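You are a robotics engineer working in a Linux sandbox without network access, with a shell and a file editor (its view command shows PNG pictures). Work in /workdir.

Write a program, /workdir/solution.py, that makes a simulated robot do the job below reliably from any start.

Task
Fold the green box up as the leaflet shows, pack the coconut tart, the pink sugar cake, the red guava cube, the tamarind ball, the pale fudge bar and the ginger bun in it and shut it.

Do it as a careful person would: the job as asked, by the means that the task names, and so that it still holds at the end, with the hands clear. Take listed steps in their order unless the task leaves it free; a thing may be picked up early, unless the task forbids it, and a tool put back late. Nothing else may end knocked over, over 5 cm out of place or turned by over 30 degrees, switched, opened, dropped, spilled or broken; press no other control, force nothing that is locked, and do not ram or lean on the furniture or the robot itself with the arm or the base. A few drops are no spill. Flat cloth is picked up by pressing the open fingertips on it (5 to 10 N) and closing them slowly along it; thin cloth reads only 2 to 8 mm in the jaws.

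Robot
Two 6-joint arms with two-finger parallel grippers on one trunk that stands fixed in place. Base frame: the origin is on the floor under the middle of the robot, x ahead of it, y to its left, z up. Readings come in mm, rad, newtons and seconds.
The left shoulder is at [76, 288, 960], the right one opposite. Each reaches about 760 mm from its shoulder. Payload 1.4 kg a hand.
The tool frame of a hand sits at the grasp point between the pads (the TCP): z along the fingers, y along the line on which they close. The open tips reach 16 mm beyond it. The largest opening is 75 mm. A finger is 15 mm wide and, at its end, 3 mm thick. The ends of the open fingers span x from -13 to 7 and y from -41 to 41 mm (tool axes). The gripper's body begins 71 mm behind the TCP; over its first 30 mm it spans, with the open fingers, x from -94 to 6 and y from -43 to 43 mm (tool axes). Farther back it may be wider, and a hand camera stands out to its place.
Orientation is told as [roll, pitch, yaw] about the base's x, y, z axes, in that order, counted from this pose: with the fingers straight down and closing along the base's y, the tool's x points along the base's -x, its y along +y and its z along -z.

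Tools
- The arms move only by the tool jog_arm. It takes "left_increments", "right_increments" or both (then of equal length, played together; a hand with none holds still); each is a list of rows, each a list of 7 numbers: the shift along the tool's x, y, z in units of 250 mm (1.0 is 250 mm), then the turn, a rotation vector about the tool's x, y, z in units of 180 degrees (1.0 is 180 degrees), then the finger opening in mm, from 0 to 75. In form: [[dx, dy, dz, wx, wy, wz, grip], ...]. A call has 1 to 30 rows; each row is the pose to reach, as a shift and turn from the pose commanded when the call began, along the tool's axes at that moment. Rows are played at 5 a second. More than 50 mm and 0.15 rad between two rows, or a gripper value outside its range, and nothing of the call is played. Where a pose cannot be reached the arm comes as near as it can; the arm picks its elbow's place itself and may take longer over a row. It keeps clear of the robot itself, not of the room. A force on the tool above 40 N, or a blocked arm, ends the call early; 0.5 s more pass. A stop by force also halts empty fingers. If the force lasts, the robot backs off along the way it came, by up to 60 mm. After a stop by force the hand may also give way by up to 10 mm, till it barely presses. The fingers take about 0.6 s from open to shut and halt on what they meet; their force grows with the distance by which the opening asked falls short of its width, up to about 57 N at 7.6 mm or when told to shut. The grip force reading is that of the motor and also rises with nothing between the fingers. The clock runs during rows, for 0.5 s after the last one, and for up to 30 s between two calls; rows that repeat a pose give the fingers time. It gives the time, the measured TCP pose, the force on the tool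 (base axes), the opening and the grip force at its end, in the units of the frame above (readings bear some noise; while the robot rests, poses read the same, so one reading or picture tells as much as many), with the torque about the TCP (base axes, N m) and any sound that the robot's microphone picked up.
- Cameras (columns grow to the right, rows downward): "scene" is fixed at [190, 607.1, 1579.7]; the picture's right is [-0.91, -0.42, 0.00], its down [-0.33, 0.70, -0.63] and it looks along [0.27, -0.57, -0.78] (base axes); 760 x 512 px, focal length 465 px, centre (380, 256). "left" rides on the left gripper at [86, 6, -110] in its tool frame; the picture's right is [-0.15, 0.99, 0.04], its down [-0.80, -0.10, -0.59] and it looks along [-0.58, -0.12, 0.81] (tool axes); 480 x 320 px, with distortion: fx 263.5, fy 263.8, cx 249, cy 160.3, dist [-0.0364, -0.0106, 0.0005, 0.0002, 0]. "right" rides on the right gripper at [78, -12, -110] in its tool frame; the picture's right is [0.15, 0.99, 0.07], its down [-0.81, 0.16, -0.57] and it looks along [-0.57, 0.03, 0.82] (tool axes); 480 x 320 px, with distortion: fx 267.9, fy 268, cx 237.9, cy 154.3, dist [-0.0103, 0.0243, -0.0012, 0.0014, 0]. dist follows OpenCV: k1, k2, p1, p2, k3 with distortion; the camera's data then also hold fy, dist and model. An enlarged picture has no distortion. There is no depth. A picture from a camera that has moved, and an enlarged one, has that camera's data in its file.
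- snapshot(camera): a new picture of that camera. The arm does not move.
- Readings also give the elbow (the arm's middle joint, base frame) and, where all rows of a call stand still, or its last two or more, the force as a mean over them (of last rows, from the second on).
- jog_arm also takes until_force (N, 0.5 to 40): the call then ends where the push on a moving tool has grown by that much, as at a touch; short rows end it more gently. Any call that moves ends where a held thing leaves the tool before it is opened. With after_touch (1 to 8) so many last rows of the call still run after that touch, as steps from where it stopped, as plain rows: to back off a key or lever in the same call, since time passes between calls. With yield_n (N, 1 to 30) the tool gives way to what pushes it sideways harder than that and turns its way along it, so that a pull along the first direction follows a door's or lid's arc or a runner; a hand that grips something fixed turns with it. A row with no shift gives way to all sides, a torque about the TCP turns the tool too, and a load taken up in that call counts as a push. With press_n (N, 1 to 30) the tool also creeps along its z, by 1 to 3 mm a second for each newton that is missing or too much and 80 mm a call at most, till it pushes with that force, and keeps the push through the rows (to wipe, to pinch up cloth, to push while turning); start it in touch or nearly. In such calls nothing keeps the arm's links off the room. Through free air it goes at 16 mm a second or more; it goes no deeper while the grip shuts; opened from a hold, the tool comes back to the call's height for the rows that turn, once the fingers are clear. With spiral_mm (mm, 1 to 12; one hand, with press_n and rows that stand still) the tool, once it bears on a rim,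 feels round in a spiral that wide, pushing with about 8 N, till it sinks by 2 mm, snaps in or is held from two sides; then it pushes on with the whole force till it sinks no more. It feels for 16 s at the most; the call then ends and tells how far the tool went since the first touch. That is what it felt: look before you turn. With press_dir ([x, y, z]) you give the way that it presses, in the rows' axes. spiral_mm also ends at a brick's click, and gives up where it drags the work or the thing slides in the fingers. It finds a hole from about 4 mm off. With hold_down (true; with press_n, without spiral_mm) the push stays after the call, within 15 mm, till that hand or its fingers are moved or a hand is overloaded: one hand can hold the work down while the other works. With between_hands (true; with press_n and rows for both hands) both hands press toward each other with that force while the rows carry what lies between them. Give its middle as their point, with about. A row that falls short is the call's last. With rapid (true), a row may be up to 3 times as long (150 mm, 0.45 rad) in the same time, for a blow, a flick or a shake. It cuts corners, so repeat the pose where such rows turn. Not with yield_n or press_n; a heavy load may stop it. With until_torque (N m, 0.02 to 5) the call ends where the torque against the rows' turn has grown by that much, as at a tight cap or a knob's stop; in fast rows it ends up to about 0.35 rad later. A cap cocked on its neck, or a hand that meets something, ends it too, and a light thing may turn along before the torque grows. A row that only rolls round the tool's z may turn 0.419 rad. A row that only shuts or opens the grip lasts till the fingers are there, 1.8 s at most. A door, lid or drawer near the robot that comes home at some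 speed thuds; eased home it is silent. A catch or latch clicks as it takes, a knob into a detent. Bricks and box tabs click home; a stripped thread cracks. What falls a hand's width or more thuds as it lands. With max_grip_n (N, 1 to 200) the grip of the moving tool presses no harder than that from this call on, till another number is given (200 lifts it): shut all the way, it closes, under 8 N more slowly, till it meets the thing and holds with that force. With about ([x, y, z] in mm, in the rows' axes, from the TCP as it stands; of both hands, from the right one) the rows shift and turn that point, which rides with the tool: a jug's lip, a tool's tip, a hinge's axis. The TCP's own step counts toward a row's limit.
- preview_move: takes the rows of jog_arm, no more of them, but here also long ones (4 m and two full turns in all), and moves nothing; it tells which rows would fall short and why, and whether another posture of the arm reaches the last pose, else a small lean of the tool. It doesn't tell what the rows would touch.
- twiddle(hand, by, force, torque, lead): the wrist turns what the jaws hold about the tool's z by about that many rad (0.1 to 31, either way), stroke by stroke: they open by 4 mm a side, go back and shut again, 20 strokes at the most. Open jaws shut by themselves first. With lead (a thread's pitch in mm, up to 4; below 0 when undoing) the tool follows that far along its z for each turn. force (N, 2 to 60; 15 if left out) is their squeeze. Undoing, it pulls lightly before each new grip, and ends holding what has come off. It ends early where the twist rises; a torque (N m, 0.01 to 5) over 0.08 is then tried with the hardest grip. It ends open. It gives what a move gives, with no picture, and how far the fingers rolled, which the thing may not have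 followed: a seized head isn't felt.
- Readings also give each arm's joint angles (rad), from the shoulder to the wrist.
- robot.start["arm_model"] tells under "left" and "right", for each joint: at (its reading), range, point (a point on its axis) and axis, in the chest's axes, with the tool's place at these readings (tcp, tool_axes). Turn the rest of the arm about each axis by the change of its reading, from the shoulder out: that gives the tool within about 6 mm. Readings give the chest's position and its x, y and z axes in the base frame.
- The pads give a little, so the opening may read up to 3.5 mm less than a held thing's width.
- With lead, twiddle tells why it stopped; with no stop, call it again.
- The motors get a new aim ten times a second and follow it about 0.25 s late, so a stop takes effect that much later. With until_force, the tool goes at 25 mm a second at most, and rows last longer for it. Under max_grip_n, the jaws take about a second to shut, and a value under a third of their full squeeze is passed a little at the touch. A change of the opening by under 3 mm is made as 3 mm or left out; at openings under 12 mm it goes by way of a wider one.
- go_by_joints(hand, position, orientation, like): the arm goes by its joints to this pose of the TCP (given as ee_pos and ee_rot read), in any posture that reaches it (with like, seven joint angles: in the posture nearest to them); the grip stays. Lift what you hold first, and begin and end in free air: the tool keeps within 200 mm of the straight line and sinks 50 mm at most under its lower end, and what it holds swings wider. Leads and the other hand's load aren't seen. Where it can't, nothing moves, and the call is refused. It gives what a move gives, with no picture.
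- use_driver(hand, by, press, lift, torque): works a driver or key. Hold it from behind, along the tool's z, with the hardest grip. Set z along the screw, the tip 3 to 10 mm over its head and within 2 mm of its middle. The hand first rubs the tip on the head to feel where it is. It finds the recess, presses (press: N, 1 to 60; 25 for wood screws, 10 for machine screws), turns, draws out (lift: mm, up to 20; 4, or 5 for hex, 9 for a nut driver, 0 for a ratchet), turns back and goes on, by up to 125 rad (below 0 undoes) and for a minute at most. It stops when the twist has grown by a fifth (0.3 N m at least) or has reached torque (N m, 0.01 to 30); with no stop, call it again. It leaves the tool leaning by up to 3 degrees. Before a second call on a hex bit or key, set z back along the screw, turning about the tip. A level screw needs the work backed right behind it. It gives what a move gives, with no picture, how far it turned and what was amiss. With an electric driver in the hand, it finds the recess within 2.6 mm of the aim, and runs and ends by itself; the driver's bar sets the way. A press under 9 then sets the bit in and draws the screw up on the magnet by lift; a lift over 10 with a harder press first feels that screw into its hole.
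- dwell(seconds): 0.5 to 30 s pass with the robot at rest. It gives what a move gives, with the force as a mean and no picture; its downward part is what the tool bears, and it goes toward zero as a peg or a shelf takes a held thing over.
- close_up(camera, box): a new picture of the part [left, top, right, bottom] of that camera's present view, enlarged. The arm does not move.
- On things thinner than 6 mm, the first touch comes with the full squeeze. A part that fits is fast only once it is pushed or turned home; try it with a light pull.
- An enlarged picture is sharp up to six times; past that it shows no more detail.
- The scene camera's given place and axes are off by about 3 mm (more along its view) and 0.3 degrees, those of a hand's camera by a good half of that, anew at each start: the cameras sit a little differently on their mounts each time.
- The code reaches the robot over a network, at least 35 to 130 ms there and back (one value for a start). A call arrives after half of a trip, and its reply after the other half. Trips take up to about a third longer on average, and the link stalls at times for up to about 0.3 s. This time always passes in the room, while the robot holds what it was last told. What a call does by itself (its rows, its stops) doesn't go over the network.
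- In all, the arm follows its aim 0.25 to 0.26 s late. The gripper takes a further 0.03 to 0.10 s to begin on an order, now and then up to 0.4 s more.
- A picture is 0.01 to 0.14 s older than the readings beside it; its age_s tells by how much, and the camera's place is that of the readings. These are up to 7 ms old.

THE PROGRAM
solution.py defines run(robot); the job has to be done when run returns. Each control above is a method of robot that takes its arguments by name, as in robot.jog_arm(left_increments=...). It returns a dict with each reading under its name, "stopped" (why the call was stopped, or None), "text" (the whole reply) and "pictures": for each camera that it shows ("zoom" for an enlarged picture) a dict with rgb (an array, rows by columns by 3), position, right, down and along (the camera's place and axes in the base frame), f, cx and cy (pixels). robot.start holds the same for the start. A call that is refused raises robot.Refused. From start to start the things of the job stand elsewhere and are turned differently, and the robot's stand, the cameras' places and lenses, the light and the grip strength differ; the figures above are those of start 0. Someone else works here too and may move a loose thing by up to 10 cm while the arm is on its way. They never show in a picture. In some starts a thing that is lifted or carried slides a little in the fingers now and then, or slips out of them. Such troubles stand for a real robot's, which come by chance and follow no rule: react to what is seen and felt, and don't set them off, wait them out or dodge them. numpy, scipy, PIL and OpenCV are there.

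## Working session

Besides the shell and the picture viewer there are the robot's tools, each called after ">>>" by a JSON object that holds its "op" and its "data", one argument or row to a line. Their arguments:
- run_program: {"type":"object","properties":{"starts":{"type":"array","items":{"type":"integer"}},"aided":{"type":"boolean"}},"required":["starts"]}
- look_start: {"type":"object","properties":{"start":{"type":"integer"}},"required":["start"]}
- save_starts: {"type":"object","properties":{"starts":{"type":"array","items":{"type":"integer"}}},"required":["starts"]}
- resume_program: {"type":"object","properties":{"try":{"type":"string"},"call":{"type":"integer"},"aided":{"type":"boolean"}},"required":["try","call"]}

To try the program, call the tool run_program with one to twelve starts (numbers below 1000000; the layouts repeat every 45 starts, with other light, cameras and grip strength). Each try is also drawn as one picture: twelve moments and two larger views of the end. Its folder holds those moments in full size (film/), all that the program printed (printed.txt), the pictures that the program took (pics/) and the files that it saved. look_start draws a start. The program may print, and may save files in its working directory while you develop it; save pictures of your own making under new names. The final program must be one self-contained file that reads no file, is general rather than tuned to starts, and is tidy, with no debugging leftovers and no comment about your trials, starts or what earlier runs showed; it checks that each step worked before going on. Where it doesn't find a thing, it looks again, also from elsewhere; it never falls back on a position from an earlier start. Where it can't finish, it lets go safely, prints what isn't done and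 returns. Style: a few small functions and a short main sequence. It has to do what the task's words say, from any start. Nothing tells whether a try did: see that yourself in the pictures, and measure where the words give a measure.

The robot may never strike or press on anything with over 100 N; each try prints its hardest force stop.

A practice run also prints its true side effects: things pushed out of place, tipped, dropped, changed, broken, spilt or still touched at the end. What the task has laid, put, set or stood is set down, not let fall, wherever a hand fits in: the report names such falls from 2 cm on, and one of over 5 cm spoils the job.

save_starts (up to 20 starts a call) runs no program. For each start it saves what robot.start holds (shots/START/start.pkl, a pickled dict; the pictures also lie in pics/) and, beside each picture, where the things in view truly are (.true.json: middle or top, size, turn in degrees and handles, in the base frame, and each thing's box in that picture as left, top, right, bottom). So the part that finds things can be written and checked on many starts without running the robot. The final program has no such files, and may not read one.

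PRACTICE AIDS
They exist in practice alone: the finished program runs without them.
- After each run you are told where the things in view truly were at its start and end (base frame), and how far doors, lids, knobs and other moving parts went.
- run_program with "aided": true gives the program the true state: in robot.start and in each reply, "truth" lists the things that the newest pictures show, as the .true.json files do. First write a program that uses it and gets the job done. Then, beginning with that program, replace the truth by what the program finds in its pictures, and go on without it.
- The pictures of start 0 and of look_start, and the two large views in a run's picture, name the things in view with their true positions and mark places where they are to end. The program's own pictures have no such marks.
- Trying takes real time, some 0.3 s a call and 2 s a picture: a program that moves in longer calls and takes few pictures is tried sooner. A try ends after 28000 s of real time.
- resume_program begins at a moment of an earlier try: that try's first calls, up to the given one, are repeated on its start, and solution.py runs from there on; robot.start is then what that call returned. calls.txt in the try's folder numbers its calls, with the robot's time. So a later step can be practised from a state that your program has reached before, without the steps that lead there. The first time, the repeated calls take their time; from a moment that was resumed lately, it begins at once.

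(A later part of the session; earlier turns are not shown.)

```bash
cd /workdir; cat src/e_fold.py
```

```text
# ---------------------------------------------------------------- folding

SIDES = "near side", "far side"
WORK_Y, ROLL_Y, LID_Y = 280, 242, 168
PACKING, CLOSING = (365, 170), (420, 205, 66)


class Crease:
    """Hand poses across one panel's crease. Tilt leans the hand the way that the panel folds."""

    def __init__(self, place, name, along=20, slant=0):
        panel = PANELS[name]
        spot, camera = {"side": (along * Y, Y if place.yaw > -12 else -Y),
                        "wing": (212 * Y, -Y), "flap": (-25 * X, -X)}[name[-4:]]
        self.level = turn(X, slant) @ upright(camera)
        self.place, self.hinge, self.out = place, panel.hinge + spot, panel.out
        self.width = ((panel.outline - panel.hinge[:2]) @ panel.out[:2]).max()

    def way(self, u, z, tilt, grip, press=0.0, lever=0.0):
        return Way(self.place.at(*(self.hinge + u * self.out + z * Z)),
                   self.place.R @ turn(np.cross(self.out, Z), tilt) @ self.level,
                   grip, -press * Z, lever * self.level[:, 1] @ self.out)

    def straddle(self, inside, tilt, span, z=CARD, press=0.0):
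        """The inner fingertip is this far inside the crease."""
        u, rise = polar(tilt) * span / 2
        return self.way(u - inside, z + rise, tilt, span, press, -span / 2)

    def outer(self, u, z, tilt, span):
        """The outer fingertip is this far outside the crease."""
        return self.way(*([u, z] - polar(tilt) * span / 2), tilt, span)

    def pinch(self, angle, radius, grip=0.0, z=2.0):
        u, rise = radius * polar(angle)
        return self.way(u, z + rise, angle - 90, grip)


def most(arm, way_at, values):
    """The first of the values whose way point is within reach."""
    for value in values:
        if arm.solve(way_at(value)) is not None:
            return value
    raise Trouble(f"the {arm.name} hand cannot reach its work")


def sprung(angle):
    """Where a crease comes to rest after it was held at an angle."""
    return max(0, min(0.59 * angle, angle - 14))


def stroke(arm, crease, rest):
    """Pin the card with one fingertip and lever the panel's edge up with the other."""
    inside = 69 - crease.width * polar(rest)[0]
    land = crease.straddle(inside, -6, 75, z=7, press=4)
    arm.go(crease.straddle(inside, -6, 75, z=40))
    arm.settle(crease.straddle(inside, -6, 75, z=22))
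    arm.go(land._replace(force=0 * Z), land._replace(lever=-land.lever),
           crease.straddle(inside, -3.5, 75, press=27)._replace(lever=0.3 * land.lever), speed=30)
    arm.grip(0, 19, 1.0)
    way = crease.straddle(min(inside, inside + arm.width - 67), 10, arm.width)
    arm.go(way._replace(grip=0, force=-27 * (Z + 0.2 * crease.place.R @ crease.out)), speed=40, wait=4)
    arm.grip(75)
    arm.go(arm.way._replace(force=0 * Z), crease.straddle(inside, 0, 75, z=45))


def catch(arm, crease, rest):
    """Take a raised panel by its faces. Gives the radius at which it is held."""
    edge, top = crease.width * polar(rest)
    tilt = most(arm, lambda t: crease.outer(edge + 20, 4, t - 3, 50), range(int(np.clip(rest - 60, -25, 0)), 10, 3))
    z = max(0, 4 + 30 * polar(tilt)[1], top - 30)
    low, held = crease.outer(max(edge - 7, 7), z, tilt, 13), crease.pinch(90 + tilt, crease.width - top + z - 4)
    arm.swing(crease.outer(edge + 20, top + 35, tilt, 55))
    arm.settle(crease.outer(edge + 16, z + 8, tilt, 55))
    press = -np.interp(apart(low.p, arm.points[0]), [200, 340], [0, 9]) * Z * (rest < 45)  # a bent arm is stiff
    arm.go(crease.outer(edge + 8, z, tilt, 48), crease.outer(max(edge - 2, 14), z, tilt, 32)._replace(force=press),
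           crease.outer(max(edge - 4, 14), z + 2, tilt, 22)._replace(force=press),
           low._replace(force=0.7 * press), speed=35, max_grip_n=200)
    arm.grip(0, wait=0)
    arm.go(held, speed=60, wait=0.6)
    if not 1 < arm.width < 7:
        raise Trouble("the fingers missed the panel")
    return (arm.pose()[0][2] - crease.place.origin[2] - 2) / polar(tilt)[0]


def inspect(arm, box, name):
    """Measure a panel from above its crease."""
    crease = Crease(box.place, name)
    measure(arm, box, first(arm, (crease.straddle(inside, 0, 75, z=100) for inside in (55, 75, 95))), name)
    return Crease(box.place, name)


def fold_up(arm, box, name, angle, enough, goal):
    """Raise a panel off the table, carry the box to a place by it, bend it to an angle and let it spring back."""
    crease = inspect(arm, box, name)
    for strokes in range(9):
        if box[name] > 23 - 1.3 * strokes:
            break
        stroke(arm, crease, box[name])
        box[name] += 0.3 * (28 - box[name])
        crease = inspect(arm, box, name)
    for _ in range(2):
        if box[name] < enough:
            radius = catch(arm, crease, box[name])
            arm.go(crease.pinch(90, radius), speed=80)
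            box[name] = max(box[name], sprung(84))
            carry(arm, box, goal)
            crease.place = goal
            angle = most(arm, lambda a: crease.pinch(a + 3, radius), range(angle, 80, -1))
            box[name] = sprung(angle)
            arc = [crease.pinch(a, radius) for a in np.linspace(88, angle, 4)]
            arm.go(*arc, speed=70, wait=10)
            arm.go(*arc[::-1], speed=100)
            arm.settle(arc[0], 4)
            arm.grip(60)
            arm.go(crease.pinch(88, 80, 60))
            crease, angle = inspect(arm, box, name), angle + 5
    if box[name] < enough - 8:
        raise Trouble(f"the {name} stands at only {box[name]:.0f} degrees")


def carry(arm, box, goal):
    """Slide the held box to a place. It is drawn clear of the things beside and behind it before it is turned."""
    start, way = box.place, arm.way
    gap = goal.at(*MIDDLE) - start.at(*MIDDLE)
    via = start._replace(origin=start.origin + [min(gap[0], -0.3 * abs(start.yaw)), max(gap[1], 0), 0])
    ways = []
    for share in np.linspace(0, 1, 2 + int(abs(goal.yaw - start.yaw) / 15)):
        place = via.toward(goal, share)
        R = place.R @ start.R.T
        ways.append(way._replace(p=place.origin + R @ (way.p - start.origin) + 2 * Z, R=R @ way.R))
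    arm.go(*ways, speed=80)
    if arm.width < 1:
        raise Trouble("the box slipped out")
    box.place = goal


def drag(arm, box, goal, spot):
    """Slide the box to a place, without turning it, with the open fingertips pressed on a spot."""
    start, box.place = box.place, goal._replace(yaw=box.place.yaw)
    begin = Way(start.at(*spot, CARD), DOWN, 75)
    end = begin._replace(p=begin.p + (goal.origin - start.origin) * [1, 1.3, 0])  # the fingers slip sideways
    hold_down(arm, begin, 10)
    force = 4 * unit(end.p - begin.p) - 10 * Z
    arm.go(begin._replace(force=force), end._replace(force=force), speed=70, wait=0.4)
    arm.go(end._replace(force=-6 * Z), end, end._replace(p=end.p + 50 * Z), speed=80)


def bring(arm, box, goal, tolerance=10):
    """Move the box, by a standing side if it has one, until it is seen at the place."""
    for _ in range(6):
        place = box.place
        walls = [name for name in SIDES[::-1] if box[name] > 60 and box["base"] < 15
                 and arm.solve(Crease(place, name).pinch(box[name], 80)) is not None]
        square = not walls or abs(place.yaw - goal.yaw) < tolerance / 2
        if square and apart(place.origin, goal.origin) < tolerance:
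            return
        if walls:
            pinch(arm, Crease(place, walls[0], -10).pinch(box[walls[0]], 27), 38)
            carry(arm, box, goal)
            arm.settle(arm.way._replace(p=arm.way.p - 2 * Z), 3)
            release(arm, 38)
        else:
            spots = [(0, 200)] + [(0, 20), (-60, 60), (60, 60)] * int(box["base"] < 15)
            drag(arm, box, goal, min(spots, key=lambda spot: np.linalg.norm(place.at(*spot)[:2] - [390, 300])))
        survey(arm, box, (0, 170 if box["base"] > 15 else 20))
        tolerance += 2
    raise Trouble("the box does not slide into place")


def workable(arm, box, name):
    crease = Crease(box.place, name)
    return crease.outer(55, 0, 0, 0).p[0] > 242 and arm.solve(crease.outer(70, 40, -8, 55), margin=0.08) is not None


def sides_up(left, right, box):
    survey(left, box, (0, 20), *SIDES)
    for name in sorted(SIDES, key=lambda name: not workable(left, box, name)):
        lift_x, bend_x, enough = (412, 382, 79) if name == "near side" else (372, 393, 86)
        if box[name] < enough:
            if not workable(left, box, name):
                bring(left, box, box.place.moved(lift_x, WORK_Y))
            fold_up(left, box, name, 154, enough, box.place.moved(bend_x, WORK_Y))


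def lean(direction, tilt):
    """Tool axes with the fingers leaning toward a direction, one above the other."""
    across = np.cross(heading(direction), Z)
    return turn(across, tilt) @ upright(-across)


def drawn_back(way, distance, upward=0):
    return way._replace(p=way.p + distance * unit(upward * Z - way.R[:, 2]), force=0 * Z)


def clear_of(arm, way):
    """The way point drawn well back along the fingers, or as nearly so as the arm reaches."""
    ways = (drawn_back(way, distance, upward) for distance in (78, 60, 45, 25) for upward in (0, 2))
    return next((back for back in ways if arm.solve(back, margin=0.05) is not None), way)


def pinch(arm, way, opening, thickness=(1, 5), force=200):
    """Come down along the fingers onto a standing wall and take hold of it."""
    way = way._replace(grip=opening)
    arm.swing(clear_of(arm, way))
    arm.settle(drawn_back(way, 32), 3)
    arm.settle(way, 3)
    arm.grip(0, force, 0.8)
    if not thickness[0] < arm.width < thickness[1]:
        raise Trouble("the fingers missed the card")


def release(arm, opening=40):
    """Open, and draw back along the fingers."""
    arm.grip(opening)
    arm.go(clear_of(arm, arm.way))


def hold_down(arm, way, force):
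    arm.swing(way._replace(p=way.p + 75 * Z))
    arm.settle(way._replace(p=way.p + 14 * Z), 4)
    arm.go(way, way._replace(force=-force * Z), speed=30)


def stand_by(right, box):
    """The right hand waits in front of the box."""
    right.swing(Way(box.place.origin * Z + [340, min(box.place.origin[1] - 290, -40), 170], lean(80, 45), 0))


def ear_in(left, box, name):
    side, end = np.sign(PANELS[name].outline[0])
    place, wall = box.place, 106.5 + 29 * polar(box[PANELS[name].parent])[0]

    def way(angle, x=108.5):
        along = heading(end * (90 + side * angle))
        return Way(place.at(*(35 * along + [side * x, end * 78, 29])), upright(side * place.R @ along), 0)

    angles = np.linspace(max(box[name], 0), 150, 11)
    pinch(left, way(angles[0], wall + 2), 50)
    left.go(*map(way, angles), speed=130, wait=8)
    if left.width < 1:
        raise Trouble(f"the {name} slipped out")
    box[name] = box.seen[4 + INDEX[name]] = 88
    left.go(way(120), way(88), speed=130)
    release(left, 30)


def ears_in(left, right, box):
    bring(left, box, box.place.moved(388, WORK_Y))
    for side, which in (NEAR, "near "), (FAR, "far "):
        ears = [which + "front ear", which + "back ear"]
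        if min(box[ear] for ear in ears) < 70:
            stand_by(right, box)
            hold_down(right, Way(box.place.at(-side * 76, -160, CARD), lean(box.place.yaw + 88, 45), 0), 10)
            for ear in ears:
                if box[ear] < 70:
                    ear_in(left, box, ear)
            right.step(70 * Z)
            stand_by(right, box)
        survey(left, box, (35 + side * 85, 0))


def pitched(place, way, angle):
    """The way point turned up about the crease between base and back wall."""
    R, pivot = turn(place.R @ X, -angle), place.at(0, 81.5)
    return way._replace(p=pivot + R @ (way.p - pivot), R=R @ way.R)


def at_front(place, x, u, z, tilt, grip=0, aim=88):
    """The right hand's upper fingertip, `u` outside the front crease."""
    R = lean(place.yaw + aim, tilt)
    return Way(place.at(x, -81.5 - u, z) - grip / 2 * R[:, 1], R, grip, 0 * Z, grip / 2)


def under_rim(place, x, front, top, inner, tilt, **hand):
    """The fingertip on the outside of the inner wall, with the way to push as its force."""
    slope = front + top + inner
    rim = [0, CARD / 2] + 42.5 * polar(front) + 7.3 * polar(front + top) + 41 * polar(slope)
    touch = max(slope, 105 - tilt)
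    way = at_front(place, x, *(rim - 15 * polar(touch) + 3 * polar(touch - 90)), tilt, **hand)
    return way._replace(force=place.R @ [0, *polar(90 - slope)])


def follow(arm, way_at, keys, limit, ahead=4):
    """Push along a path through these keys, with the force raised until the card gives way."""
    path = [way_at(*key) for a, b in zip(keys, keys[1:])
            for key in np.linspace(a, b, int(np.linalg.norm(way_at(*a).p - way_at(*b).p) / 2), endpoint=False)]
    points, here, aside, push = np.array([way.p for way in path]), 0, 0 * Z, 1.5
    arm.go(path[0]._replace(force=0 * Z), speed=50)
    for _ in range(len(path) + 20):
        aim, normal = path[min(here + ahead, len(path) - 1)], path[here].force
        aside = aside - normal * (aside @ normal)
        arm.go(aim._replace(force=push * normal + aside), speed=60)
        p = arm.pose()[0]
        here = int(np.linalg.norm(points - p, axis=1).argmin())
        if here >= len(path) - 2:
            return
        aside = np.clip(aside + 0.08 * (points[here] - p), -9, 9)
        push = np.clip(push + 0.17 * (aim.p - p) @ normal, 0, limit)
    raise Trouble("the card does not give way")


FRONT = "front", "top", "inner"
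LOCKED = 90, 81, 98, 90, 90


def front_wall_up(left, right, box):
    """Tip the box so that a finger gets under the front wall, and bend that up."""
    if box["front"] > 20:
        return
    bring(left, box, box.place.moved(388, WORK_Y), tolerance=12)
    place = box.place
    wall = Crease(place, "near side", 35).pinch
    pinch(left, wall(box["near side"], 16), 45)
    left.go(*(pitched(place, wall(90, 16), angle) for angle in (0, 8, 19)), speed=60)
    right.swing(at_front(place, -30, 140, 65, 50, aim=80))
    right.settle(at_front(place, -30, 110, 25, 50, aim=80), 4)
    right.go(under_rim(place, -30, 24, 7, 6, 50, aim=80)._replace(force=0 * Z), speed=60)
    left.go(pitched(place, wall(90, 16), 8), wall(box["near side"], 16)._replace(force=-3 * Z), speed=40)
    follow(right, lambda *key: under_rim(place, -30, *key, aim=80), [(26, 7, 6, 50), (72, 7, 6, 50)], 9, ahead=6)
    right.go(right.way, wait=6)
    box["front"] = 33
    right.go(under_rim(place, -30, 50, 2, 2, 50, aim=80)._replace(force=0 * Z),
             at_front(place, -30, 90, 35, 50, aim=80), at_front(place, -30, 120, 60, 50, aim=80), speed=60)
    stand_by(right, box)
    carry(left, box, place.moved(388, ROLL_Y))
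    release(left, 45)
    survey(left, box, (0, -60), "front")
    if box["front"] < 20:
        raise Trouble("the front wall lies flat again")


def roll_keys(box, *keys):
    """Angles of the front creases from where they are now through these, each with the hand's tilt."""
    keys, rolled = np.array(keys), np.maximum(keys, [box[name] for name in FRONT] + [0])
    rolled[:, 3] = np.interp(rolled[:, :3].sum(1), keys[:, :3].sum(1), keys[:, 3])
    return rolled


def astride(place, u, z, tilt, grip, force):
    """The right hand's fingers on both sides of the front wall, pressing down."""
    return at_front(place, -65, u, z, tilt, grip, aim=90)._replace(force=-force * Z)


def roll_over(right, box):
    """Push the front wall up against the ears, and its top over them."""
    def rim(*key):
        return under_rim(box.place, -65, *key, grip=np.interp(key[3], [42, 54], [40, 10]), aim=90)

    keys = roll_keys(box, (0, 0, 0, 54), (65, 6, 5, 45), (91, 7, 6, 36), (95, 45, 10, 33), (95, 72, 10, 32))
    begin = rim(*keys[0])._replace(force=0 * Z)
    right.swing(begin._replace(p=begin.p + box.place.R @ [0, -30, 25]))
    right.settle(begin._replace(p=begin.p + box.place.R @ [0, -14, 4]), 4)
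    follow(right, rim, keys, 14)
    right.go(right.way._replace(force=right.way.force * [0.3, 0.3, 1]), speed=30)
    box["front"], box["top"], box["inner"], right.clicks = 52, 55, 55, 0


def roll_down(right, box):
    """Press on the inner wall until it sinks into the box."""
    for force in range(4, 22, 2):
        right.go(astride(box.place, -36, 40, 29, 40, force), speed=10, wait=0.4)
        if right.pose()[0][2] < box.place.origin[2] + 13:
            return


def clasp(right, box, force):
    """Shut the fingers on the outer and the inner wall."""
    way = functools.partial(astride, box.place)
    tilt = most(right, lambda tilt: way(-25, 30, tilt, 30, 0), range(6, 20))
    right.go(way(-29, 25, tilt + 5, 35, force), way(-20, 22, tilt, 25, 0.7 * force), way(-4, 22, tilt, 0, 0),
             speed=15, wait=1, max_grip_n=200)


def lock_tabs(right, box):
    """Draw the box near enough to hold its front wall upright, and work the tabs into their slots."""
    box.place = box.place.moved(385, LID_Y)
    way = functools.partial(astride, box.place)
    z = right.pose()[0][2] - box.place.origin[2] + 2
    right.go(way(-4, z, -3, 0, 0), speed=50, wait=1)
    for squeeze, force in (20, 22), (28, 28), (36, 33), (24, 28):
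        if right.clicks < 2:
            right.go(way(-4, 16, 0, 0, 0), speed=40, wait=0.4)
            right.go(way(-10, 14, 0, 13, 0), speed=60, wait=0.4, max_grip_n=200)
            right.settle(way(-10, 27, 0, 13, 0), 3)
            right.go(way(-4, 27, 0, 0, 0), speed=999, wait=0.8)
            right.go(way(-4, 27, 0, 0, force), speed=25, wait=1.6, max_grip_n=squeeze)
    right.go(way(-4, 16, 0, 0, 0), speed=40, wait=0.4)
    right.go(way(-10, 16, 0, 12, 0), speed=999)
    right.go(way(-46, 22, 0, 72, 0), speed=30, max_grip_n=200)
    release(right, 72)


def front_wall_over(left, right, box):
    if box["front"] < 80:
        bring(left, box, box.place.moved(388, ROLL_Y), tolerance=14)
        walls = (Crease(box.place, "near side", 42, slant).pinch for slant in range(-30, -15, 2))
        wall, straight = most(left, lambda wall: drawn_back(wall(box["near side"], 20), 40), walls), box["inner"] < 35
        pinch(left, wall(box["near side"], 20), 40)
        left.go(wall(91, 20), wall(91, 20)._replace(force=-15 * Z), speed=30)
        roll_over(right, box)
        left.go(wall(89, 20), speed=30)
        release(left)  # a side that is held keeps the top from folding fully
        if straight:
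            roll_down(right, box)
        clasp(right, box, 12 * straight)
    else:
        rest(left, 0.6)
        pinch(right, astride(box.place, -4, 20, 0, 0, 0), 45, thickness=(6, 14))
    box.seen = box.state.copy()
    box["front"], box["top"], box["inner"], box["near side"], box["far side"] = LOCKED
    lock_tabs(right, box)
    stand_by(right, box)
    view = survey(left, box, (0, -60), *FRONT, *SIDES)
    if box["front"] < 80 or not right.clicks:
        raise Trouble("the tabs do not hold")
    box["front"], box["top"], box["inner"], box["near side"], box["far side"] = LOCKED
    worked(box.robot, box.look, view)


def prop(place, angle, back=0):
    """The right hand's fingers under the tipped base."""
    y, z = 125 * polar(angle)
    return Way(place.at(-25, 81.5 - y - back, z - 4), lean(place.yaw + 75, 68), 0)


def back_wall_up(left, right, box):
    """Tip the tray up against its lid, which stays on the table, and prop it there."""
    def way(place, angle, lift=0.0):
        hold = pitched(place, Way(place.at(0, -77.8, 18), place.R @ turn(Y, -22) @ DOWN, 0), angle)
        return hold._replace(p=hold.p + lift * Z)

    if box["base"] > 30:
        return
    pinch(left, way(box.place, 0), 45, thickness=(6, 12))
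    left.go(way(box.place, 0, 3), way(box.place.moved(385, LID_Y), 0, 3), speed=80)
    place = box.place = box.place.moved(385, LID_Y)
    angle = most(left, lambda a: way(place, a + 3), range(90, 50, -2))
    left.go(*(way(place, a) for a in np.linspace(0, angle, 9)), wait=4)
    right.swing(prop(place, 47, back=90))
    right.settle(prop(place, 47), 3)
    left.go(*(way(place, a) for a in np.linspace(angle, 49, 4)))
    box["base"], box["back"] = 45, 0
    release(left, 45)
    survey(left, box, (0, 170), "base")
    if box["base"] < 30:
        raise Trouble("the tray does not stay tipped")


def wings_up(left, right, box):
    for name, x in ("far wing", 385), ("near wing", 425):
        if box[name] < 42:
            if not workable(left, box, name):
                bring(left, box, box.place.moved(x, LID_Y))
            fold_up(left, box, name, 92, 45, box.place.moved(810 - x, LID_Y))


def flap_in(left, right, box):
    """Fold the lid's flap over, and press its crease flat so that it stays in."""
    if box["flap"] > 88:
        return
    fold_up(left, box, "flap", 140, 76, box.place.moved(385, LID_Y))
    way = functools.partial(Crease(box.place, "flap").straddle, 48, 20)
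    left.swing(way(70, z=60))
    left.settle(way(70, z=15), 3)
    left.go(way(70), way(70, press=18), speed=30)
    left.go(way(21, press=18), speed=20, wait=6, max_grip_n=200)
    left.go(way(70, press=18), speed=30)
    left.go(way(70), way(70, z=60))
    box["flap"] = 98
    survey(left, box, (0, 240), "flap")
    if box["flap"] < 88:
        raise Trouble("the flap does not stay in")


def set_down(left, right, box):
    """Lift the lid by its flap, so that the tray sinks onto the table."""
    def way(place, angle):
        return pitched(place, Crease(place, "flap").pinch(box["flap"], 22), -angle)

    if box["base"] > 15:
        pinch(left, way(box.place, 0), 45)
        right.step(-140 * box.place.R @ Y)
        left.go(*(way(box.place, angle) for angle in (15, 30, 40)), speed=80)
        box.place, box["base"], box["back"] = box.place.moved(*PACKING), 0, 37
        left.go(way(box.place, 40))
        release(left, 45)
    stand_by(right, box)
    survey(left, box, (0, 20), "back")
    if box["back"] < 25:
        raise Trouble("the back wall does not stay up")
```

```bash
cd /workdir; cat src/g_shut.py; cat dev/harness.py dev/full.py dev/x8.py dev/x6.py dev/build.sh dev/ed.py
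```

```text
# ---------------------------------------------------------------- shutting

LID = "back", "lid", "near wing", "far wing"
# Standing, with the wings in, resting on the flap, and shut.
LID_POSES = (48, 28, 53, 53), (84, 60, 87, 87), (86, 80, 87, 87), (89, 93, 87, 87)


def on_lid(place, back, lid, x, along, depth):
    """A point so far along the lid from its crease, and so deep under it."""
    crease = [81.5, CARD / 2] + 43.5 * polar(back)
    return place.at(x, *(crease + along * polar(back + lid) + depth * polar(back + lid + 90)))


def lid_over(left, right, box):
    """Push the lid over until it stands up by itself. The right hand keeps the box from sliding."""
    def way(back, lid, tilt, off=0, beyond=0, force=0):
        slope = max(0, 109 - tilt - back - lid)
        along, depth = np.array([154 + beyond, -4 - off]) - 27 * polar(slope)
        R = place.R @ turn(X, -tilt) @ turn(Y, -15 - max(0, tilt) / 3) @ DOWN
        push = place.R @ [0, *polar(back + lid + 90 + slope)]
        return Way(on_lid(place, back, lid, 0, along, depth), R, 0, force * push)

    def stop(y, z):
        return Way(place.at(0, y, z), lean(place.yaw + 80, 48), 0)

    if box["back"] + box["lid"] > 62:
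        return
    bring(left, box, box.place.moved(*PACKING), tolerance=20)
    place, now = box.place, (box["back"], box["lid"], 70 - box["back"] - box["lid"])
    right.swing(stop(-130, 90))
    right.settle(stop(-95, 30), 3)
    right.go(stop(-82, 30), speed=30)
    left.swing(way(*now, off=15, beyond=70))
    left.go(way(*now, off=15))
    keys = (60, 3, 8), (75, 5, -9), (88, 8, -22), (88, 28, -22), (88, 45, -15), (88, 54, -8)
    left.go(way(*now), *(way(*key, force=2) for key in keys), speed=80, wait=10)
    box["back"], box["lid"] = 48, 26
    left.go(way(70, 45, -15), way(52, 30, -5), way(52, 28, -5, off=25), way(52, 28, -5, off=25, beyond=60), speed=60)
    right.go(stop(-110, 40), stop(-220, 150))
    survey(left, box, (0, 20), "back", "lid", slant=10)
    if box["back"] + box["lid"] < 62:
        raise Trouble("the lid does not stand up")


def at_wing(place, side, back, lid, off, squeeze=0, down=0):
    """Shut fingers laid on the outside of a wing. They pull forward, so that the back wall comes up first."""
    keys = (66, 90, 28, 0) if side == FAR else (40, 89, 28, 0), (35, 91, 28, 5), (8, 96, 28, 22)
    tilt, along, depth, pull = (np.interp(back + lid, [74, 104, 145], values) for values in zip(*keys))
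    return Way(on_lid(place, back, lid, side * (97 + off), along, depth) - pull * place.R @ Y,
               place.R @ turn(X, -tilt) @ turn(Y, 21 * side) @ upright(Y), 0, place.R @ [-side * squeeze, 0, -down])


def wings_in(left, right, box):
    """Squeeze the wings between both hands and lower the lid until they are between the side walls."""
    bring(left, box, box.place.moved(*CLOSING), tolerance=9)
    place, now, hands = box.place, np.array([box["back"], box["lid"]]), {left: FAR, right: NEAR}
    for arm, side in hands.items():
        arm.swing(at_wing(place, side, *now, 74))
        arm.settle(at_wing(place, side, *now, 42), 3)
    keys = [(*now, 32, 0, 0), (*(now + 1), 3, 5.5, 0), (72, 40, 1, 6, 0),
            (88, 50, 0, 8, 0.5), (90, 61, 0, 8, 1), (90, 68, 0, 8, 1)]
    trims = np.zeros((2, 3))
    for key in np.vstack([np.linspace(a, b, 5)[1:] for a, b in zip(keys, keys[1:])]):
        ways = [at_wing(place, side, *key) for side in hands.values()]
        left.go_both(*([shifted(arm, way, place.R @ trim)] for arm, way, trim in zip(hands, ways, trims)), 3)
        misses = np.array([way.p - arm.pose()[0] for way, arm in zip(ways, hands)]) @ place.R
        if misses[0, 0] - misses[1, 0] > 25:
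            break  # a finger has slipped off its wing
        misses[:, 2] -= misses[:, 2].mean() * (key[4] == 0)
        trims = np.clip(trims + 0.6 * misses, [-10, -25, -25], [10, 25, 25])
    back = (90, 65, 14), (90, 61, 36), (88, 45, 36), (72, 40, 36), (55, 30, 36)
    left.go_both(*([shifted(arm, at_wing(place, side, *np.minimum(angles, key[:2]), 0), side * off * place.R @ X)
                    for *angles, off in back] for arm, side in hands.items()), 4)


def tuck_flap(left, right, box):
    """One fingertip lowers the lid while the other nudges the flap in behind the front wall."""
    def way(slope, along, tilt=3, force=1, up=0):
        R = box.place.R @ turn(X, tilt) @ upright(-X)
        return Way(on_lid(box.place, 88, slope - 88, 0, along, -2) - 35 * R[:, 1] + up * Z, R, 70, -force * Z, 35)

    now = box["back"] + box["lid"]
    low = np.clip(now, 159, 168)
    left.swing(way(now, 110, -6, 0, up=65))
    left.settle(way(now, 110, 0, 0, up=25), 4)
    left.settle(way(low, 108), 3)
    left.go(way(low, 72)._replace(force=1.5 * box.place.R @ Y - Z), speed=30)
    follow(left, way, [(low, 72, 3), (172, 60, 3), (180, 66, -4)], 7)
    left.go(way(181, 70, -4, 10), speed=10, wait=4)
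    left.go(way(179, 70, -4, 0), way(179, 70, -4, 0, up=60), speed=60)


def measure_lid(left, right, box):
    """Find the box from above, and measure from the side how far its lid is down."""
    worked(box.robot, overview, left, box, *LID, choices=LID_POSES)
    rest(left, 0.8)
    right.swing(vantage(right, box, (0, -10, 45), slant=58, distance=330))
    box.look(hand_view(right), *LID, choices=LID_POSES)
    rest(right, 0.6)


def shut(left, right, box):
    for _ in range(3):
        (wings_in if box["back"] + box["lid"] < 125 else tuck_flap)(left, right, box)
        measure_lid(left, right, box)
        if box["back"] + box["lid"] > 177:
            return
    raise Trouble("the lid is not shut")
import main,pickle,os,time,traceback,builtins
from main import *
cv2.setNumThreads(1)
np.set_printoptions(linewidth=200,suppress=True,precision=1)
TRUE={'front':'front wall','top':'wall top','inner':'inner wall','back':'back wall','lid':'lid','flap':'lid flap'}
for a,b in(('near ','left '),('far ','right ')):
    for n in('side','front ear','back ear','wing'): TRUE[a+n]=b+n.replace('wing','lid wing')
G=dict(calls=0,frame=0*Z,step='',fix=False)
def say(*a):
    with open('log.txt','a') as f: builtins.print(G['calls'],*a,file=f)
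main.print=lambda *a,**k:say('!!',*a)
class Proxy:
    def __init__(s,r): s.r,s.start,s.Refused=r,r.start,r.Refused
    def __getattr__(s,n):
        f=getattr(s.r,n)
        def call(**k):
            G['calls']+=1;r=f(**k);s.last=r
            if r.get('stopped'): say('stop',[f'{f.name}:{f.lineno}' for f in traceback.extract_stack() if 'main' in f.filename and f.lineno>290][-1:],r['stopped'][11:85],r['left_force'],r['right_force'],r['left_gripper_width'],r['right_gripper_width'])
            if 'heard:' in r['text']: say('heard',r['text'].partition('heard:')[2].partition('\n')[0])
            return r
        return call
def truth(r):
    s=np.full(19,np.nan);T={t['name']:t for t in r.get('truth',[])}
    for n,t in TRUE.items():
        for k,v in T.items():
            if 'now' in v and k[10:]==t: s[4+INDEX[n]]=v['now']
    b=T.get('green box')
    if b:
        s[:2]=b['centre'][:2]-turn(Z,b['yaw'])[:2,1]*81.5*(1-polar(b['tilt'])[0])+G['frame'][:2];s[3]=b['yaw'];s[4]=b['tilt'];s[4+INDEX['back']]-=b['tilt']
    return s
def diff(a,t):
    d=a-t;d[3]=(d[3]+90)%180-90;return d
_look=Box.look
def look(s,view,*moved,**k):
    prior=s.state.copy();err=None
    try: _look(s,view,*moved,**k)
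    except Trouble as e: err=e
    t=truth(s.robot.last);d=diff(s.state,t)
    bad={n:(round(s[n]),round(t[4+i])) for n,i in INDEX.items() if abs(d[4+i])>4 or(n in moved and t[4+i]==t[4+i])}
    say('look',s.state[[0,1,3]].round(),'err',d[[0,1,3]],'sup %.2f'%G['fit'].support,bad,err or '')
    with open('looks.pkl','ab') as f: pickle.dump((G['calls'],G['step'],moved,prior,t,[*s.robot.last['pictures'].values()][0],G['view'].p,G['view'].R,np.packbits(G['view'].clear)),f)
    if G['fix'] and(err or(np.abs(d)>[7,7,9,4]+[9]*15).any()):
        say('FIXED');s.state=s.state-np.nan_to_num(d);s.seen=s.state.copy()
    elif err: raise err
    L=G['L'];pickle.dump((L,L.other,s,G['calls'],G['frame']),open('at%d.pkl'%G['calls'],'wb'))
Box.look=look
_fit=main.fit
def fit(view,*a,**k):
    f=_fit(view,*a,**k)
    if G.get('view') is not view or f.support>G['fit'].support: G.update(view=view,fit=f)
    return f
main.fit=fit
_cal=main.calibrate
def calibrate(arm,state,ways):
    G['frame']=0*Z;t=truth(G['start']);G['frame']=np.nan_to_num(state[:3]-t[:3])
    _cal(arm,state,ways);say('cal',arm.name,(arm.offset*1000).round(),arm.shift,'frame',G['frame'])
main.calibrate=calibrate
def traced(name):
    f=getattr(main,name)
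    def g(arm,*a,**k):
        try: return f(arm,*a,**k)
        finally: say(' ',name,'w',arm.width,'e',(arm.pose()[0]-arm.way.p).round(),'f',arm.way.force.round())
    setattr(main,name,g)
for n in('catch','pinch','follow'): traced(n)
Arm.taken_at=None
Arm.__getstate__=lambda s:{**s.__dict__,'robot':None,'reply':{k:v for k,v in s.reply.items() if k not in('pictures','truth')}}
Box.__getstate__=lambda s:{**s.__dict__,'robot':None,'last':None}
def go(robot,resume=None,at=None,until=None,fix=False,steps=None,tries=3):
    r=Proxy(robot);G['fix']=fix;names=[s.__name__ for s in STEPS]
    if robot.start['t']:
        import glob
        def gap(f): a=pickle.load(open(f,'rb'))[0].reply;return abs(a['t']-robot.start['t'])+sum(np.abs(np.subtract(a[k],robot.start[k])).sum() for k in('left_ee_pos','right_ee_pos'))
        f=min(glob.glob('/workdir/runs/*/%s.pkl'%('at%d'%at if at else resume)),key=gap);say(f,gap(f))
        L,R,box,G['calls'],G['frame']=pickle.load(open(f,'rb'));i=names.index(resume) if resume in names else 0
        box.sweets=getattr(box,'sweets',0);box.covered=getattr(box,'covered',0);L.robot=R.robot=box.robot=r;q=L.q;L.read(robot.start);say('resumed',np.abs(q-L.q).max())
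    else:
        G['start']=robot.start;box=Box(r);L,R=Arm(r,'left',box),Arm(r,'right',box);L.other,R.other=R,L;i=0
    t0=time.time();G['L']=L;L.box=R.box=box
    for step in steps or STEPS[i:]:
        G['step']=n=step.__name__;pickle.dump((L,R,box,G['calls'],G['frame']),open(n+'.pkl','wb'));say('STEP',n,'t',L.reply['t'],'real',round(time.time()-t0))
        if n==until: break
        try: ok=attempt(step,L,R,box,tries)
        except Exception: say(traceback.format_exc());ok=False
        if not ok: builtins.print('FAILED',n);break
    else: pickle.dump((L,R,box,G['calls'],G['frame']),open('end.pkl','wb'));say('END real',round(time.time()-t0))

def watch(box,names,arms=('right',),cam='right',when=lambda:True):
    _play=Arm.play
    def play(s,*a):
        _play(s,*a)
        if s.name in arms and when():
            t=truth(s.robot.snapshot(camera=cam or s.name));P=box.place;I=lambda v:' '.join('%.0f'%x for x in v)
            say('tip',I(P.R.T@(s.pose()[0]-P.origin)),'f',I(P.R.T@s.way.force),'w',s.width,'a',I(t[4+INDEX[n]] for n in names),'d',I(t[:2]-P.origin[:2]) )
    Arm.play=play
def peek(box,names,funcs,cam=None):
    """log the true angles after each go() called straight from these functions"""
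    on=[0];watch(box,names,('left','right'),cam,lambda:on[0]);_go=Arm.go
    def go(s,*a,**k):
        on[0]=sys._getframe(1).f_code.co_name in funcs
        try: _go(s,*a,**k)
        finally: on[0]=0
    Arm.go=go
import sys
def rel(box,s):
    T={t['name']:t for t in box.robot.last.get('truth',[]) if t['name'] in KINDS}
    if not T: return ''
    t=min(T.values(),key=lambda t:apart(t['centre']+G['frame'],s.p));return t['name'][:4],(s.p-t['centre']-G['frame'])[:2].round()
_sw=main.sweets_in
def sweets_in(view,table):
    r=list(_sw(view,table));G['sw']=r
    with open('sweets.pkl','ab') as f: pickle.dump((G['calls'],np.float16(view.rgb),view.K,view.p,view.R,np.packbits(view.clear),table),f)
    return r
main.sweets_in=sweets_in
_pick=main.pick
def pick(right,box,sweet,*a):
    e=rel(box,sweet);r=_pick(right,box,sweet,*a);s=min(G['sw'],key=lambda s:apart(s.p,sweet.p),default=None)
    say('pick',sweet.name[:4],int(sweet.whole),*e,s and(int(s.whole),(s.p-sweet.p)[:2].round()),'tilt',r,'w',right.width);return r
main.pick=pick
_packed=main.packed
def packed(left,box):
    r=_packed(left,box);P=box.place
    say('in',r[0],len(r[1]),*['%s %d %d t%d'%(t['name'][:2],*((t['centre']+G['frame']-P.origin)@P.R)[:2],t['tilt']) for t in box.robot.last.get('truth',[]) if t['name'] in KINDS and t['centre'][1]>60][-6 if r[0]>4 else 9:]);return r
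main.packed=packed

def spy_shut():
    I=lambda v:' '.join('%.0f'%x for x in v);_play=Arm.play;n=[0]
    def play(s,*a):
        _play(s,*a)
        f=sys._getframe(2).f_code.co_name;g=sys._getframe(3).f_code.co_name
        if G['step']=='shut' and (sys._getframe(1).f_code.co_name=='go_both' or 'tuck_flap' in (f,g,sys._getframe(4).f_code.co_name)):
            n[0]+=1
            if n[0]%2 and f!='tuck_flap': return
            t=truth(s.robot.snapshot(camera='left'));P=Place(np.r_[t[:2],s.box.state[2]],s.box.place.yaw+diff(t,s.box.state)[3])
            say('~',*[x for a in ([s,s.other] if f=='wings_in' else [s]) for x in (a.name[0],I(P.R.T@(a.pose()[0]-P.origin)))],'f',I(P.R.T@s.way.force),'a',I(t[4+INDEX[k]] for k in LID+('flap',)),'d',I(P.R.T[:2,:2]@(t[:2]-s.box.state[:2])),'%.0f'%(P.yaw-s.box.place.yaw))
    Arm.play=play

def spy_roll(rows=6,funcs=('roll_over',)):
    I=lambda v:' '.join('%.0f'%x for x in v);_play=Arm.play;n=[0]
    def play(s,path,options,others=None):
        fr=[sys._getframe(k).f_code.co_name for k in (2,3)]
        if s.name!='right' or not set(fr)&set(funcs): return _play(s,path,options,others)
        for i in range(0,len(path),rows):
            _play(s,path[i:i+rows],options);n[0]+=1
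            if fr[0]=='follow' and n[0]%3: continue
            t=truth(s.robot.snapshot(camera='right'));P=s.box.place
            say('~',I(P.R.T@(s.pose()[0]+s.width/2*s.pose()[1][:,1]-P.origin)+[0,81.5,0]),'w%.0f'%s.width,'f',I((P.R.T@s.way.force)[1:]),'a',I(t[4+INDEX[k]] for k in FRONT+('near front ear','near side','base')),'d',I(t[:2]-P.origin[:2]),'L',I(np.degrees(log(s.other.pose()[1]@s.other.way.R.T))))
    Arm.play=play

def mark(*names):
    for name in names:
        def g(*a,f=getattr(main,name),name=name,**k):
            L=G['L'];pickle.dump((L,L.other,L.box,G['calls'],G['frame']),open('at%d.pkl'%G['calls'],'wb'));say('mark',name);return f(*a,**k)
        g.__name__=name;setattr(main,name,g)
import sys
sys.path.insert(0,'/workdir/dev')
import harness,main
harness.spy_shut();harness.mark('clasp','lock_tabs')
def run(robot): harness.go(robot,fix=False,tries=6)
import sys
sys.path.insert(0,'/workdir/dev')
import harness,main
from harness import *
class Done(BaseException): pass
def probe(L,R,box):
    _g=Arm.grip;rb=box.robot
    def rd(r): return '%.1f/%.1f'%(r['right_gripper_width'],r['right_grasp_force'])
    def jog(gs,f): return rb.jog_arm(right_increments=[[0,0,0,0,0,0,g] for g in gs],max_grip_n=f)
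    def trace(r,n):
        t0=r['t'];o=[rd(r)]
        for i in range(n): r=rb.dwell(seconds=0.5);o.append(rd(r))
        return ' '.join(o)
    def grip(s,*a):
        Arm.grip=_g;s.settle(backed(s,s.way,0,4),2.5)
        for f in 1,2:
            for w in 52,44:
                t=jog([w,w],f)['t'];r=jog([0],f);say('shut',f,w,'%.1fs'%(r['t']-t),trace(r,6))
        for f in 1,2:
            for w in 44,45,46:
                jog([52,w,w],f);say('steps',f,w,*[rd(jog([g],f)) for g in range(w-6,20,-3)],'|',trace(jog([0],f),2))
        for f in 1,2:
            for rate in 1,2:
                jog([50,50],f);say('ramp',f,rate,trace(jog([float(g) for g in np.arange(48,22,-rate)],f),3))
        jog([52],2);raise Done
    Arm.grip=grip
    R0=turn(Z,36)@DOWN
    fetch(R,box,(0,-23),[Way(np.array([615,-250,750.]),R0,0)]*3)
def run(robot):
    try: harness.go(robot,'pack',at=678,steps=[probe],fix=False,tries=1)
    except Done: pass
import sys
sys.path.insert(0,'/workdir/dev')
import harness,main
from harness import *
class Done(BaseException): pass
def spy(L,R,box):
    _play=Arm.play;I=lambda v:' '.join('%.0f'%x for x in v)
    def play(s,*a):
        _play(s,*a)
        fr=[f for f in traceback.extract_stack() if f.name in('pick','transfer','put') and 'main' in f.filename]
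        if not fr: return
        r=s.robot.snapshot(camera='right') if SNAP else s.reply
        T=[t for t in r.get('truth',[]) if t['name'].startswith(NAME)];p,Rr=s.pose()
        say(fr[-1].name,fr[-1].lineno,'z%.0f'%(p[2]-box.state[2]),'e',I(p-s.way.p),'w',s.width,'sq',s.squeeze,'F',I(s.reply['right_force']),*[(I(Rr.T@(t['centre']+G['frame']-p)),I([t['centre'][2]-box.state[2],t['yaw'],t['tilt']]),I(t['size'])) for t in T])
        if G['calls']>STOP: raise Done
    Arm.play=play
def run(robot):
    try: harness.go(robot,'pack',at=AT,steps=[spy,main.pack],fix=False,tries=1)
    except Done: pass
AT=678;SNAP=False;NAME='pink';STOP=742
cat /workdir/src/[a-z]_*.py > /workdir/dev/main.py
def sub(f,a,b):
    import glob
    f,=glob.glob('/workdir/src/'+f+'_*.py') or [f]
    s=open(f).read();assert s.count(a)==1,(f,a,s.count(a));open(f,'w').write(s.replace(a,b))
```

```bash
cd /workdir; for s in 20 22 25; do echo == $s; grep -E 'pick|END|!!' runs/156_start$s/log.txt | cut -c1-260 | head -40; done; ls runs/156_start20; ls runs/156_start23/pics
```

```text
== 20
220 !! sides_up: the fingers missed the panel
669 pick coco 1 ging [-11.  -2.] (1, array([-0., -4.])) tilt 27 w 42.2
708 pick tama 1 tama [-9. -3.] (1, array([ 3., -3.])) tilt 27 w 33.0
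750 pick pale 1 pale [-10.  -3.] (1, array([-1.,  4.])) tilt 12 w 25.9
792 pick red  0 red  [-9. -4.] (0, array([-1.,  3.])) tilt 18 w 27.7
840 pick coco 1 coco [-13.  -8.] (0, array([-5., -3.])) tilt 36 w 39.0
885 pick pink 0 pink [-20.  -9.] (0, array([ -3., -12.])) tilt 48 w 36.3
1000 END real 2664
== 22
240 !! sides_up: the fingers missed the panel
687 pick coco 0 coco [-4. -4.] (0, array([4., 3.])) tilt 27 w 40.8
728 pick pink 1 pink [-7. -4.] (1, array([1., 2.])) tilt 18 w 39.2
769 pick tama 1 tama [-3. -1.] (0, array([-0., -4.])) tilt 12 w 31.2
806 pick pale 1 pale [-2. -0.] (1, array([ 1., -4.])) tilt 15 w 47.6
850 pick red  1 red  [-3. -3.] (1, array([1., 2.])) tilt 6 w 24.4
896 pick ging 1 ging [-4. -4.] (1, array([-2., -2.])) tilt 21 w 40.8
1028 END real 2694
== 25
601 pick coco 1 coco [2. 0.] (0, array([-1., -3.])) tilt 27 w 42.4
628 pick red  1 red  [0. 2.] (0, array([-20.,  54.])) tilt None w 74.5
660 pick red  1 red  [2. 1.] (0, array([-20.,  52.])) tilt 30 w 32.9
692 pick pink 1 pink [ 5. -0.] (0, array([ 81., -47.])) tilt None w 74.9
732 pick tama 1 tama [2. 2.] (0, array([ 9., -1.])) tilt 42 w 32.1
783 pick pink 0 pink [ 5. -1.] (0, array([ 78., -47.])) tilt 36 w 29.4
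805 pick pale 1 pale [ 3. -2.] (1, array([0., 0.])) tilt None w 75.0
817 pick pale 1 pale [ 0. -1.] (1, array([0., 0.])) tilt None w 75.0
831 pick pale 1 pale [ 4. -1.] (1, array([0., 0.])) tilt None w 75.0
845 pick pale 1 pale [-6. -1.] (1, array([0., 0.])) tilt None w 75.0
857 pick pale 1 pale [ 3. -1.] (1, array([0., 0.])) tilt None w 75.0
871 pick pale 1 pale [-5. -1.] (1, array([0., 0.])) tilt None w 75.0
883 pick pale 1 pale [-4. -1.] (1, array([0., 0.])) tilt None w 75.0
897 pick pale 1 pale [-4. -2.] (1, array([0., 0.])) tilt None w 75.0
909 pick pale 1 pale [ 2. -2.] (1, array([0., 0.])) tilt None w 75.0
921 pick pale 1 pale [ 1. -1.] (1, array([0., 0.])) tilt None w 75.0
935 pick pale 1 pale [-6. -1.] (1, array([0., 0.])) tilt None w 75.0
947 pick pale 1 pale [-4. -3.] (1, array([0., 0.])) tilt None w 75.0
959 pick pale 1 pale [-4. -2.] (1, array([0., 0.])) tilt None w 75.0
973 pick pale 1 pale [-3. -2.] (1, array([0., 0.])) tilt None w 75.0
973 !! pack: only 4 sweets are seen in the box
999 pick pale 1 pale [-10.  -4.] (0, array([ 30., -81.])) tilt None w 75.0
1015 pick pale 1 pale [1. 3.] (1, array([0., 0.])) tilt None w 75.0
1027 pick pale 1 pale [ 1. -2.] (1, array([0., 0.])) tilt None w 75.0
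1041 pick pale 1 pale [-6. -0.] (1, array([0., 0.])) tilt None w 75.0
1053 pick pale 1 pale [-6. -2.] (1, array([0., 0.])) tilt None w 75.0
1065 pick pale 1 pale [-2. -3.] (1, array([0., 0.])) tilt None w 75.0
1104 pick pale 1 pale [-7. -3.] (0, array([ 3., -0.])) tilt 48 w 24.9
1135 pick ging 1 ging [-1. -0.] (1, array([0., 0.])) tilt None w 75.0
1155 pick ging 1 ging [-6. -4.] (1, array([0., 0.])) tilt None w 75.0
1171 pick ging 1 ging [-1. -3.] (1, array([0., 0.])) tilt None w 75.0
1189 pick ging 1 ging [ 2. -2.] (1, array([0., 0.])) tilt None w 75.0
1205 pick ging 1 ging [-7. -1.] (1, array([0., 0.])) tilt None w 75.0
1225 pick ging 1 ging [-5. -3.] (1, array([0., 0.])) tilt None w 75.0
1245 pick ging 1 ging [-1. -3.] (1, array([0., 0.])) tilt None w 75.0
1263 pick ging 1 ging [-3. -2.] (1, array([0., 0.])) tilt None w 75.0
1279 pick ging 1 ging [ 2. -3.] (1, array([0., 0.])) tilt None w 75.0
1295 pick ging 1 ging [-3. -3.] (1, array([0., 0.])) tilt None w 75.0
1315 pick ging 1 ging [-7. -3.] (1, array([0., 0.])) tilt None w 75.0
1333 pick ging 1 ging [ 0. -1.] (1, array([0., 0.])) tilt None w 75.0
at108.pkl
at117.pkl
at127.pkl
at137.pkl
at157.pkl
at159.pkl
at170.pkl
at181.pkl
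at190.pkl
at199.pkl
at211.pkl
at230.pkl
at232.pkl
at234.pkl
at236.pkl
at246.pkl
at255.pkl
at264.pkl
at275.pkl
at293.pkl
at323.pkl
at352.pkl
at381.pkl
at415.pkl
at416.pkl
at438.pkl
at454.pkl
at456.pkl
at466.pkl
at476.pkl
at486.pkl
at497.pkl
at516.pkl
at518.pkl
at527.pkl
at536.pkl
at547.pkl
at569.pkl
at571.pkl
at582.pkl
at592.pkl
at601.pkl
at618.pkl
at627.pkl
at639.pkl
at642.pkl
at681.pkl
at722.pkl
at765.pkl
at810.pkl
at84.pkl
at857.pkl
at86.pkl
at902.pkl
at915.pkl
at925.pkl
at966.pkl
at969.pkl
at98.pkl
at996.pkl
at999.pkl
back_wall_up.pkl
calls.txt
ears_in.pkl
end.pkl
film
film.png
flap_in.pkl
front_wall_over.pkl
front_wall_up.pkl
get_bearings.pkl
lid_over.pkl
log.txt
looks.pkl
pack.pkl
pics
printed.txt
set_down.pkl
shut.pkl
sides_up.pkl
solution.py
sweets.pkl
wings_up.pkl
000_left.json
000_left.png
000_right.json
000_right.png
000_scene.json
000_scene.png
004_scene.json
004_scene.png
010_scene.json
010_scene.png
016_scene.json
016_scene.png
022_scene.json
022_scene.png
028_scene.json
028_scene.png
034_scene.json
034_scene.png
```

```bash
cd /workdir; sed -n '/STEP pack/,/STEP lid_over/p' runs/156_start20/log.txt | cut -c1-200; echo; sed -n '/STEP pack/,/STEP lid_over/p' runs/156_start22/log.txt | cut -c1-200; sed -n '818,858p' runs/156_start20/calls.txt | cut -c1-150; cat runs/156_start20/printed.txt | head
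```

```text
639 STEP pack t 1382.7 real 2013
642 look [366. 166.   1.] err [-0.2  0.6  0.6] sup 0.56 {} 
643 in 0 0
662 stop ['close_lightly:1320'] row 1 (right hand): the held thing left the tool; the commanded pose is no [0.9, 0.7, 0.9] [-0.1, 0.6, -0.7] 74.9 42.2
669 pick coco 1 ging [-11.  -2.] (1, array([-0., -4.])) tilt 27 w 42.2
681 look [365. 166.   0.] err [-0.   1.   0.2] sup 0.56 {} 
682 in 1 810
708 pick tama 1 tama [-9. -3.] (1, array([ 3., -3.])) tilt 27 w 33.0
722 look [364. 166.   0.] err [-1.3  0.8  0.3] sup 0.56 {} 
723 in 2 1260
750 pick pale 1 pale [-10.  -3.] (1, array([-1.,  4.])) tilt 12 w 25.9
765 look [364. 166.   0.] err [-1.   0.8  0.3] sup 0.56 {} 
766 in 3 1930
792 pick red  0 red  [-9. -4.] (0, array([-1.,  3.])) tilt 18 w 27.7
810 look [363. 166.   0.] err [-1.9  0.7  0.3] sup 0.55 {} 
811 in 4 2355
831 stop ['close_lightly:1320'] row 1 (right hand): the held thing left the tool; the commanded pose is no [-0.5, 0.5, -0.4] [-0.3, 0.5, 0.0] 74.9 42.1
840 pick coco 1 coco [-13.  -8.] (0, array([-5., -3.])) tilt 36 w 39.0
857 look [362. 164.  -0.] err [-3.2  1.8 -0.1] sup 0.56 {} 
858 in 5 3196 co 7 -13 t0 re 64 -18 t0 ta 6 40 t0 pa -54 37 t0 gi 67 42 t0
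878 stop ['close_lightly:1320'] row 1 (right hand): the held thing left the tool; the commanded pose is no [-0.3, 0.5, 0.5] [0.7, 0.1, -0.4] 74.9 36.3
885 pick pink 0 pink [-20.  -9.] (0, array([ -3., -12.])) tilt 48 w 36.3
902 look [358. 160.  -0.] err [-2.4  2.3 -0.1] sup 0.56 {} 
903 in 6 4133 co 6 -13 t0 pi -44 -10 t0 re 63 -18 t0 ta 5 40 t0 pa -54 37 t0 gi 66 41 t0
903 STEP lid_over t 1786.5 real 2429

659 STEP pack t 1405.8 real 2052
662 look [363. 172.   0.] err [-0.8  5.4  0.1] sup 0.57 {} 
663 in 0 0
681 stop ['close_lightly:1320'] row 1 (right hand): the held thing left the tool; the commanded pose is no [0.3, 0.2, -0.1] [-0.4, -0.1, -0.2] 74.4 40.8
687 pick coco 0 coco [-4. -4.] (0, array([4., 3.])) tilt 27 w 40.8
706 look [364. 170.  -0.] err [ 0.4  3.8 -0.3] sup 0.55 {} 
707 in 1 868
728 pick pink 1 pink [-7. -4.] (1, array([1., 2.])) tilt 18 w 39.2
739 look [364. 169.  -0.] err [-0.1  2.5 -0.1] sup 0.55 {} 
740 in 2 1653
769 pick tama 1 tama [-3. -1.] (0, array([-0., -4.])) tilt 12 w 31.2
780 look [364. 168.  -0.] err [-0.2  1.6 -0.1] sup 0.54 {} 
781 in 3 2079
806 pick pale 1 pale [-2. -0.] (1, array([ 1., -4.])) tilt 15 w 47.6
819 look [363. 168.  -0.] err [-0.8  0.9 -0.3] sup 0.55 {} 
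820 in 4 2540
842 stop ['close_lightly:1320'] row 1 (right hand): the held thing left the tool; the commanded pose is no [0.2, 0.2, 0.5] [0.5, -1.2, 0.4] 74.4 27.2
850 pick red  1 red  [-3. -3.] (1, array([1., 2.])) tilt 6 w 24.4
866 look [363. 167.  -0.] err [-0.4  0.7 -0.2] sup 0.54 {} 
867 in 5 3118 co 58 45 t0 pi 2 43 t0 re 1 -20 t0 ta -56 39 t0 pa 59 -23 t0
896 pick ging 1 ging [-4. -4.] (1, array([-2., -2.])) tilt 21 w 40.8
910 look [363. 167.  -0.] err [-0.6  0.  -0.3] sup 0.55 {} 
911 in 6 4000 co 58 46 t0 pi 2 43 t0 re 1 -20 t0 ta -56 39 t0 pa 59 -22 t0 gi -54 -18 t0
911 STEP lid_over t 1796.9 real 2446
818 1657.7 s jog_arm
819 1659.4 s jog_arm
820 1660.4 s jog_arm
821 1660.5 s snapshot
822 1661.9 s jog_arm
823 1662.9 s jog_arm
824 1664.6 s jog_arm
825 1666.0 s jog_arm
826 1667.3 s jog_arm
827 1668.7 s jog_arm
828 1670.0 s jog_arm
829 1671.3 s jog_arm
830 1672.7 s jog_arm
831 1674.4 s jog_arm
832 1675.2 s jog_arm
833 1676.5 s jog_arm
834 1677.4 s jog_arm
835 1678.6 s jog_arm
836 1679.8 s jog_arm
837 1680.8 s jog_arm
838 1682.2 s jog_arm
839 1683.0 s jog_arm
840 1683.8 s jog_arm
841 1686.1 s jog_arm
842 1686.9 s go_by_joints
843 1690.4 s jog_arm
844 1692.0 s jog_arm
845 1693.0 s jog_arm
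846 1694.7 s jog_arm
847 1695.7 s jog_arm
848 1696.8 s jog_arm
849 1697.8 s jog_arm
850 1698.8 s jog_arm
851 1700.2 s jog_arm
852 1702.1 s jog_arm
853 1703.4 s jog_arm
854 1707.1 s jog_arm
855 1707.9 s go_by_joints
856 1713.2 s jog_arm
857 1713.3 s snapshot
858 1718.8 s jog_arm
```

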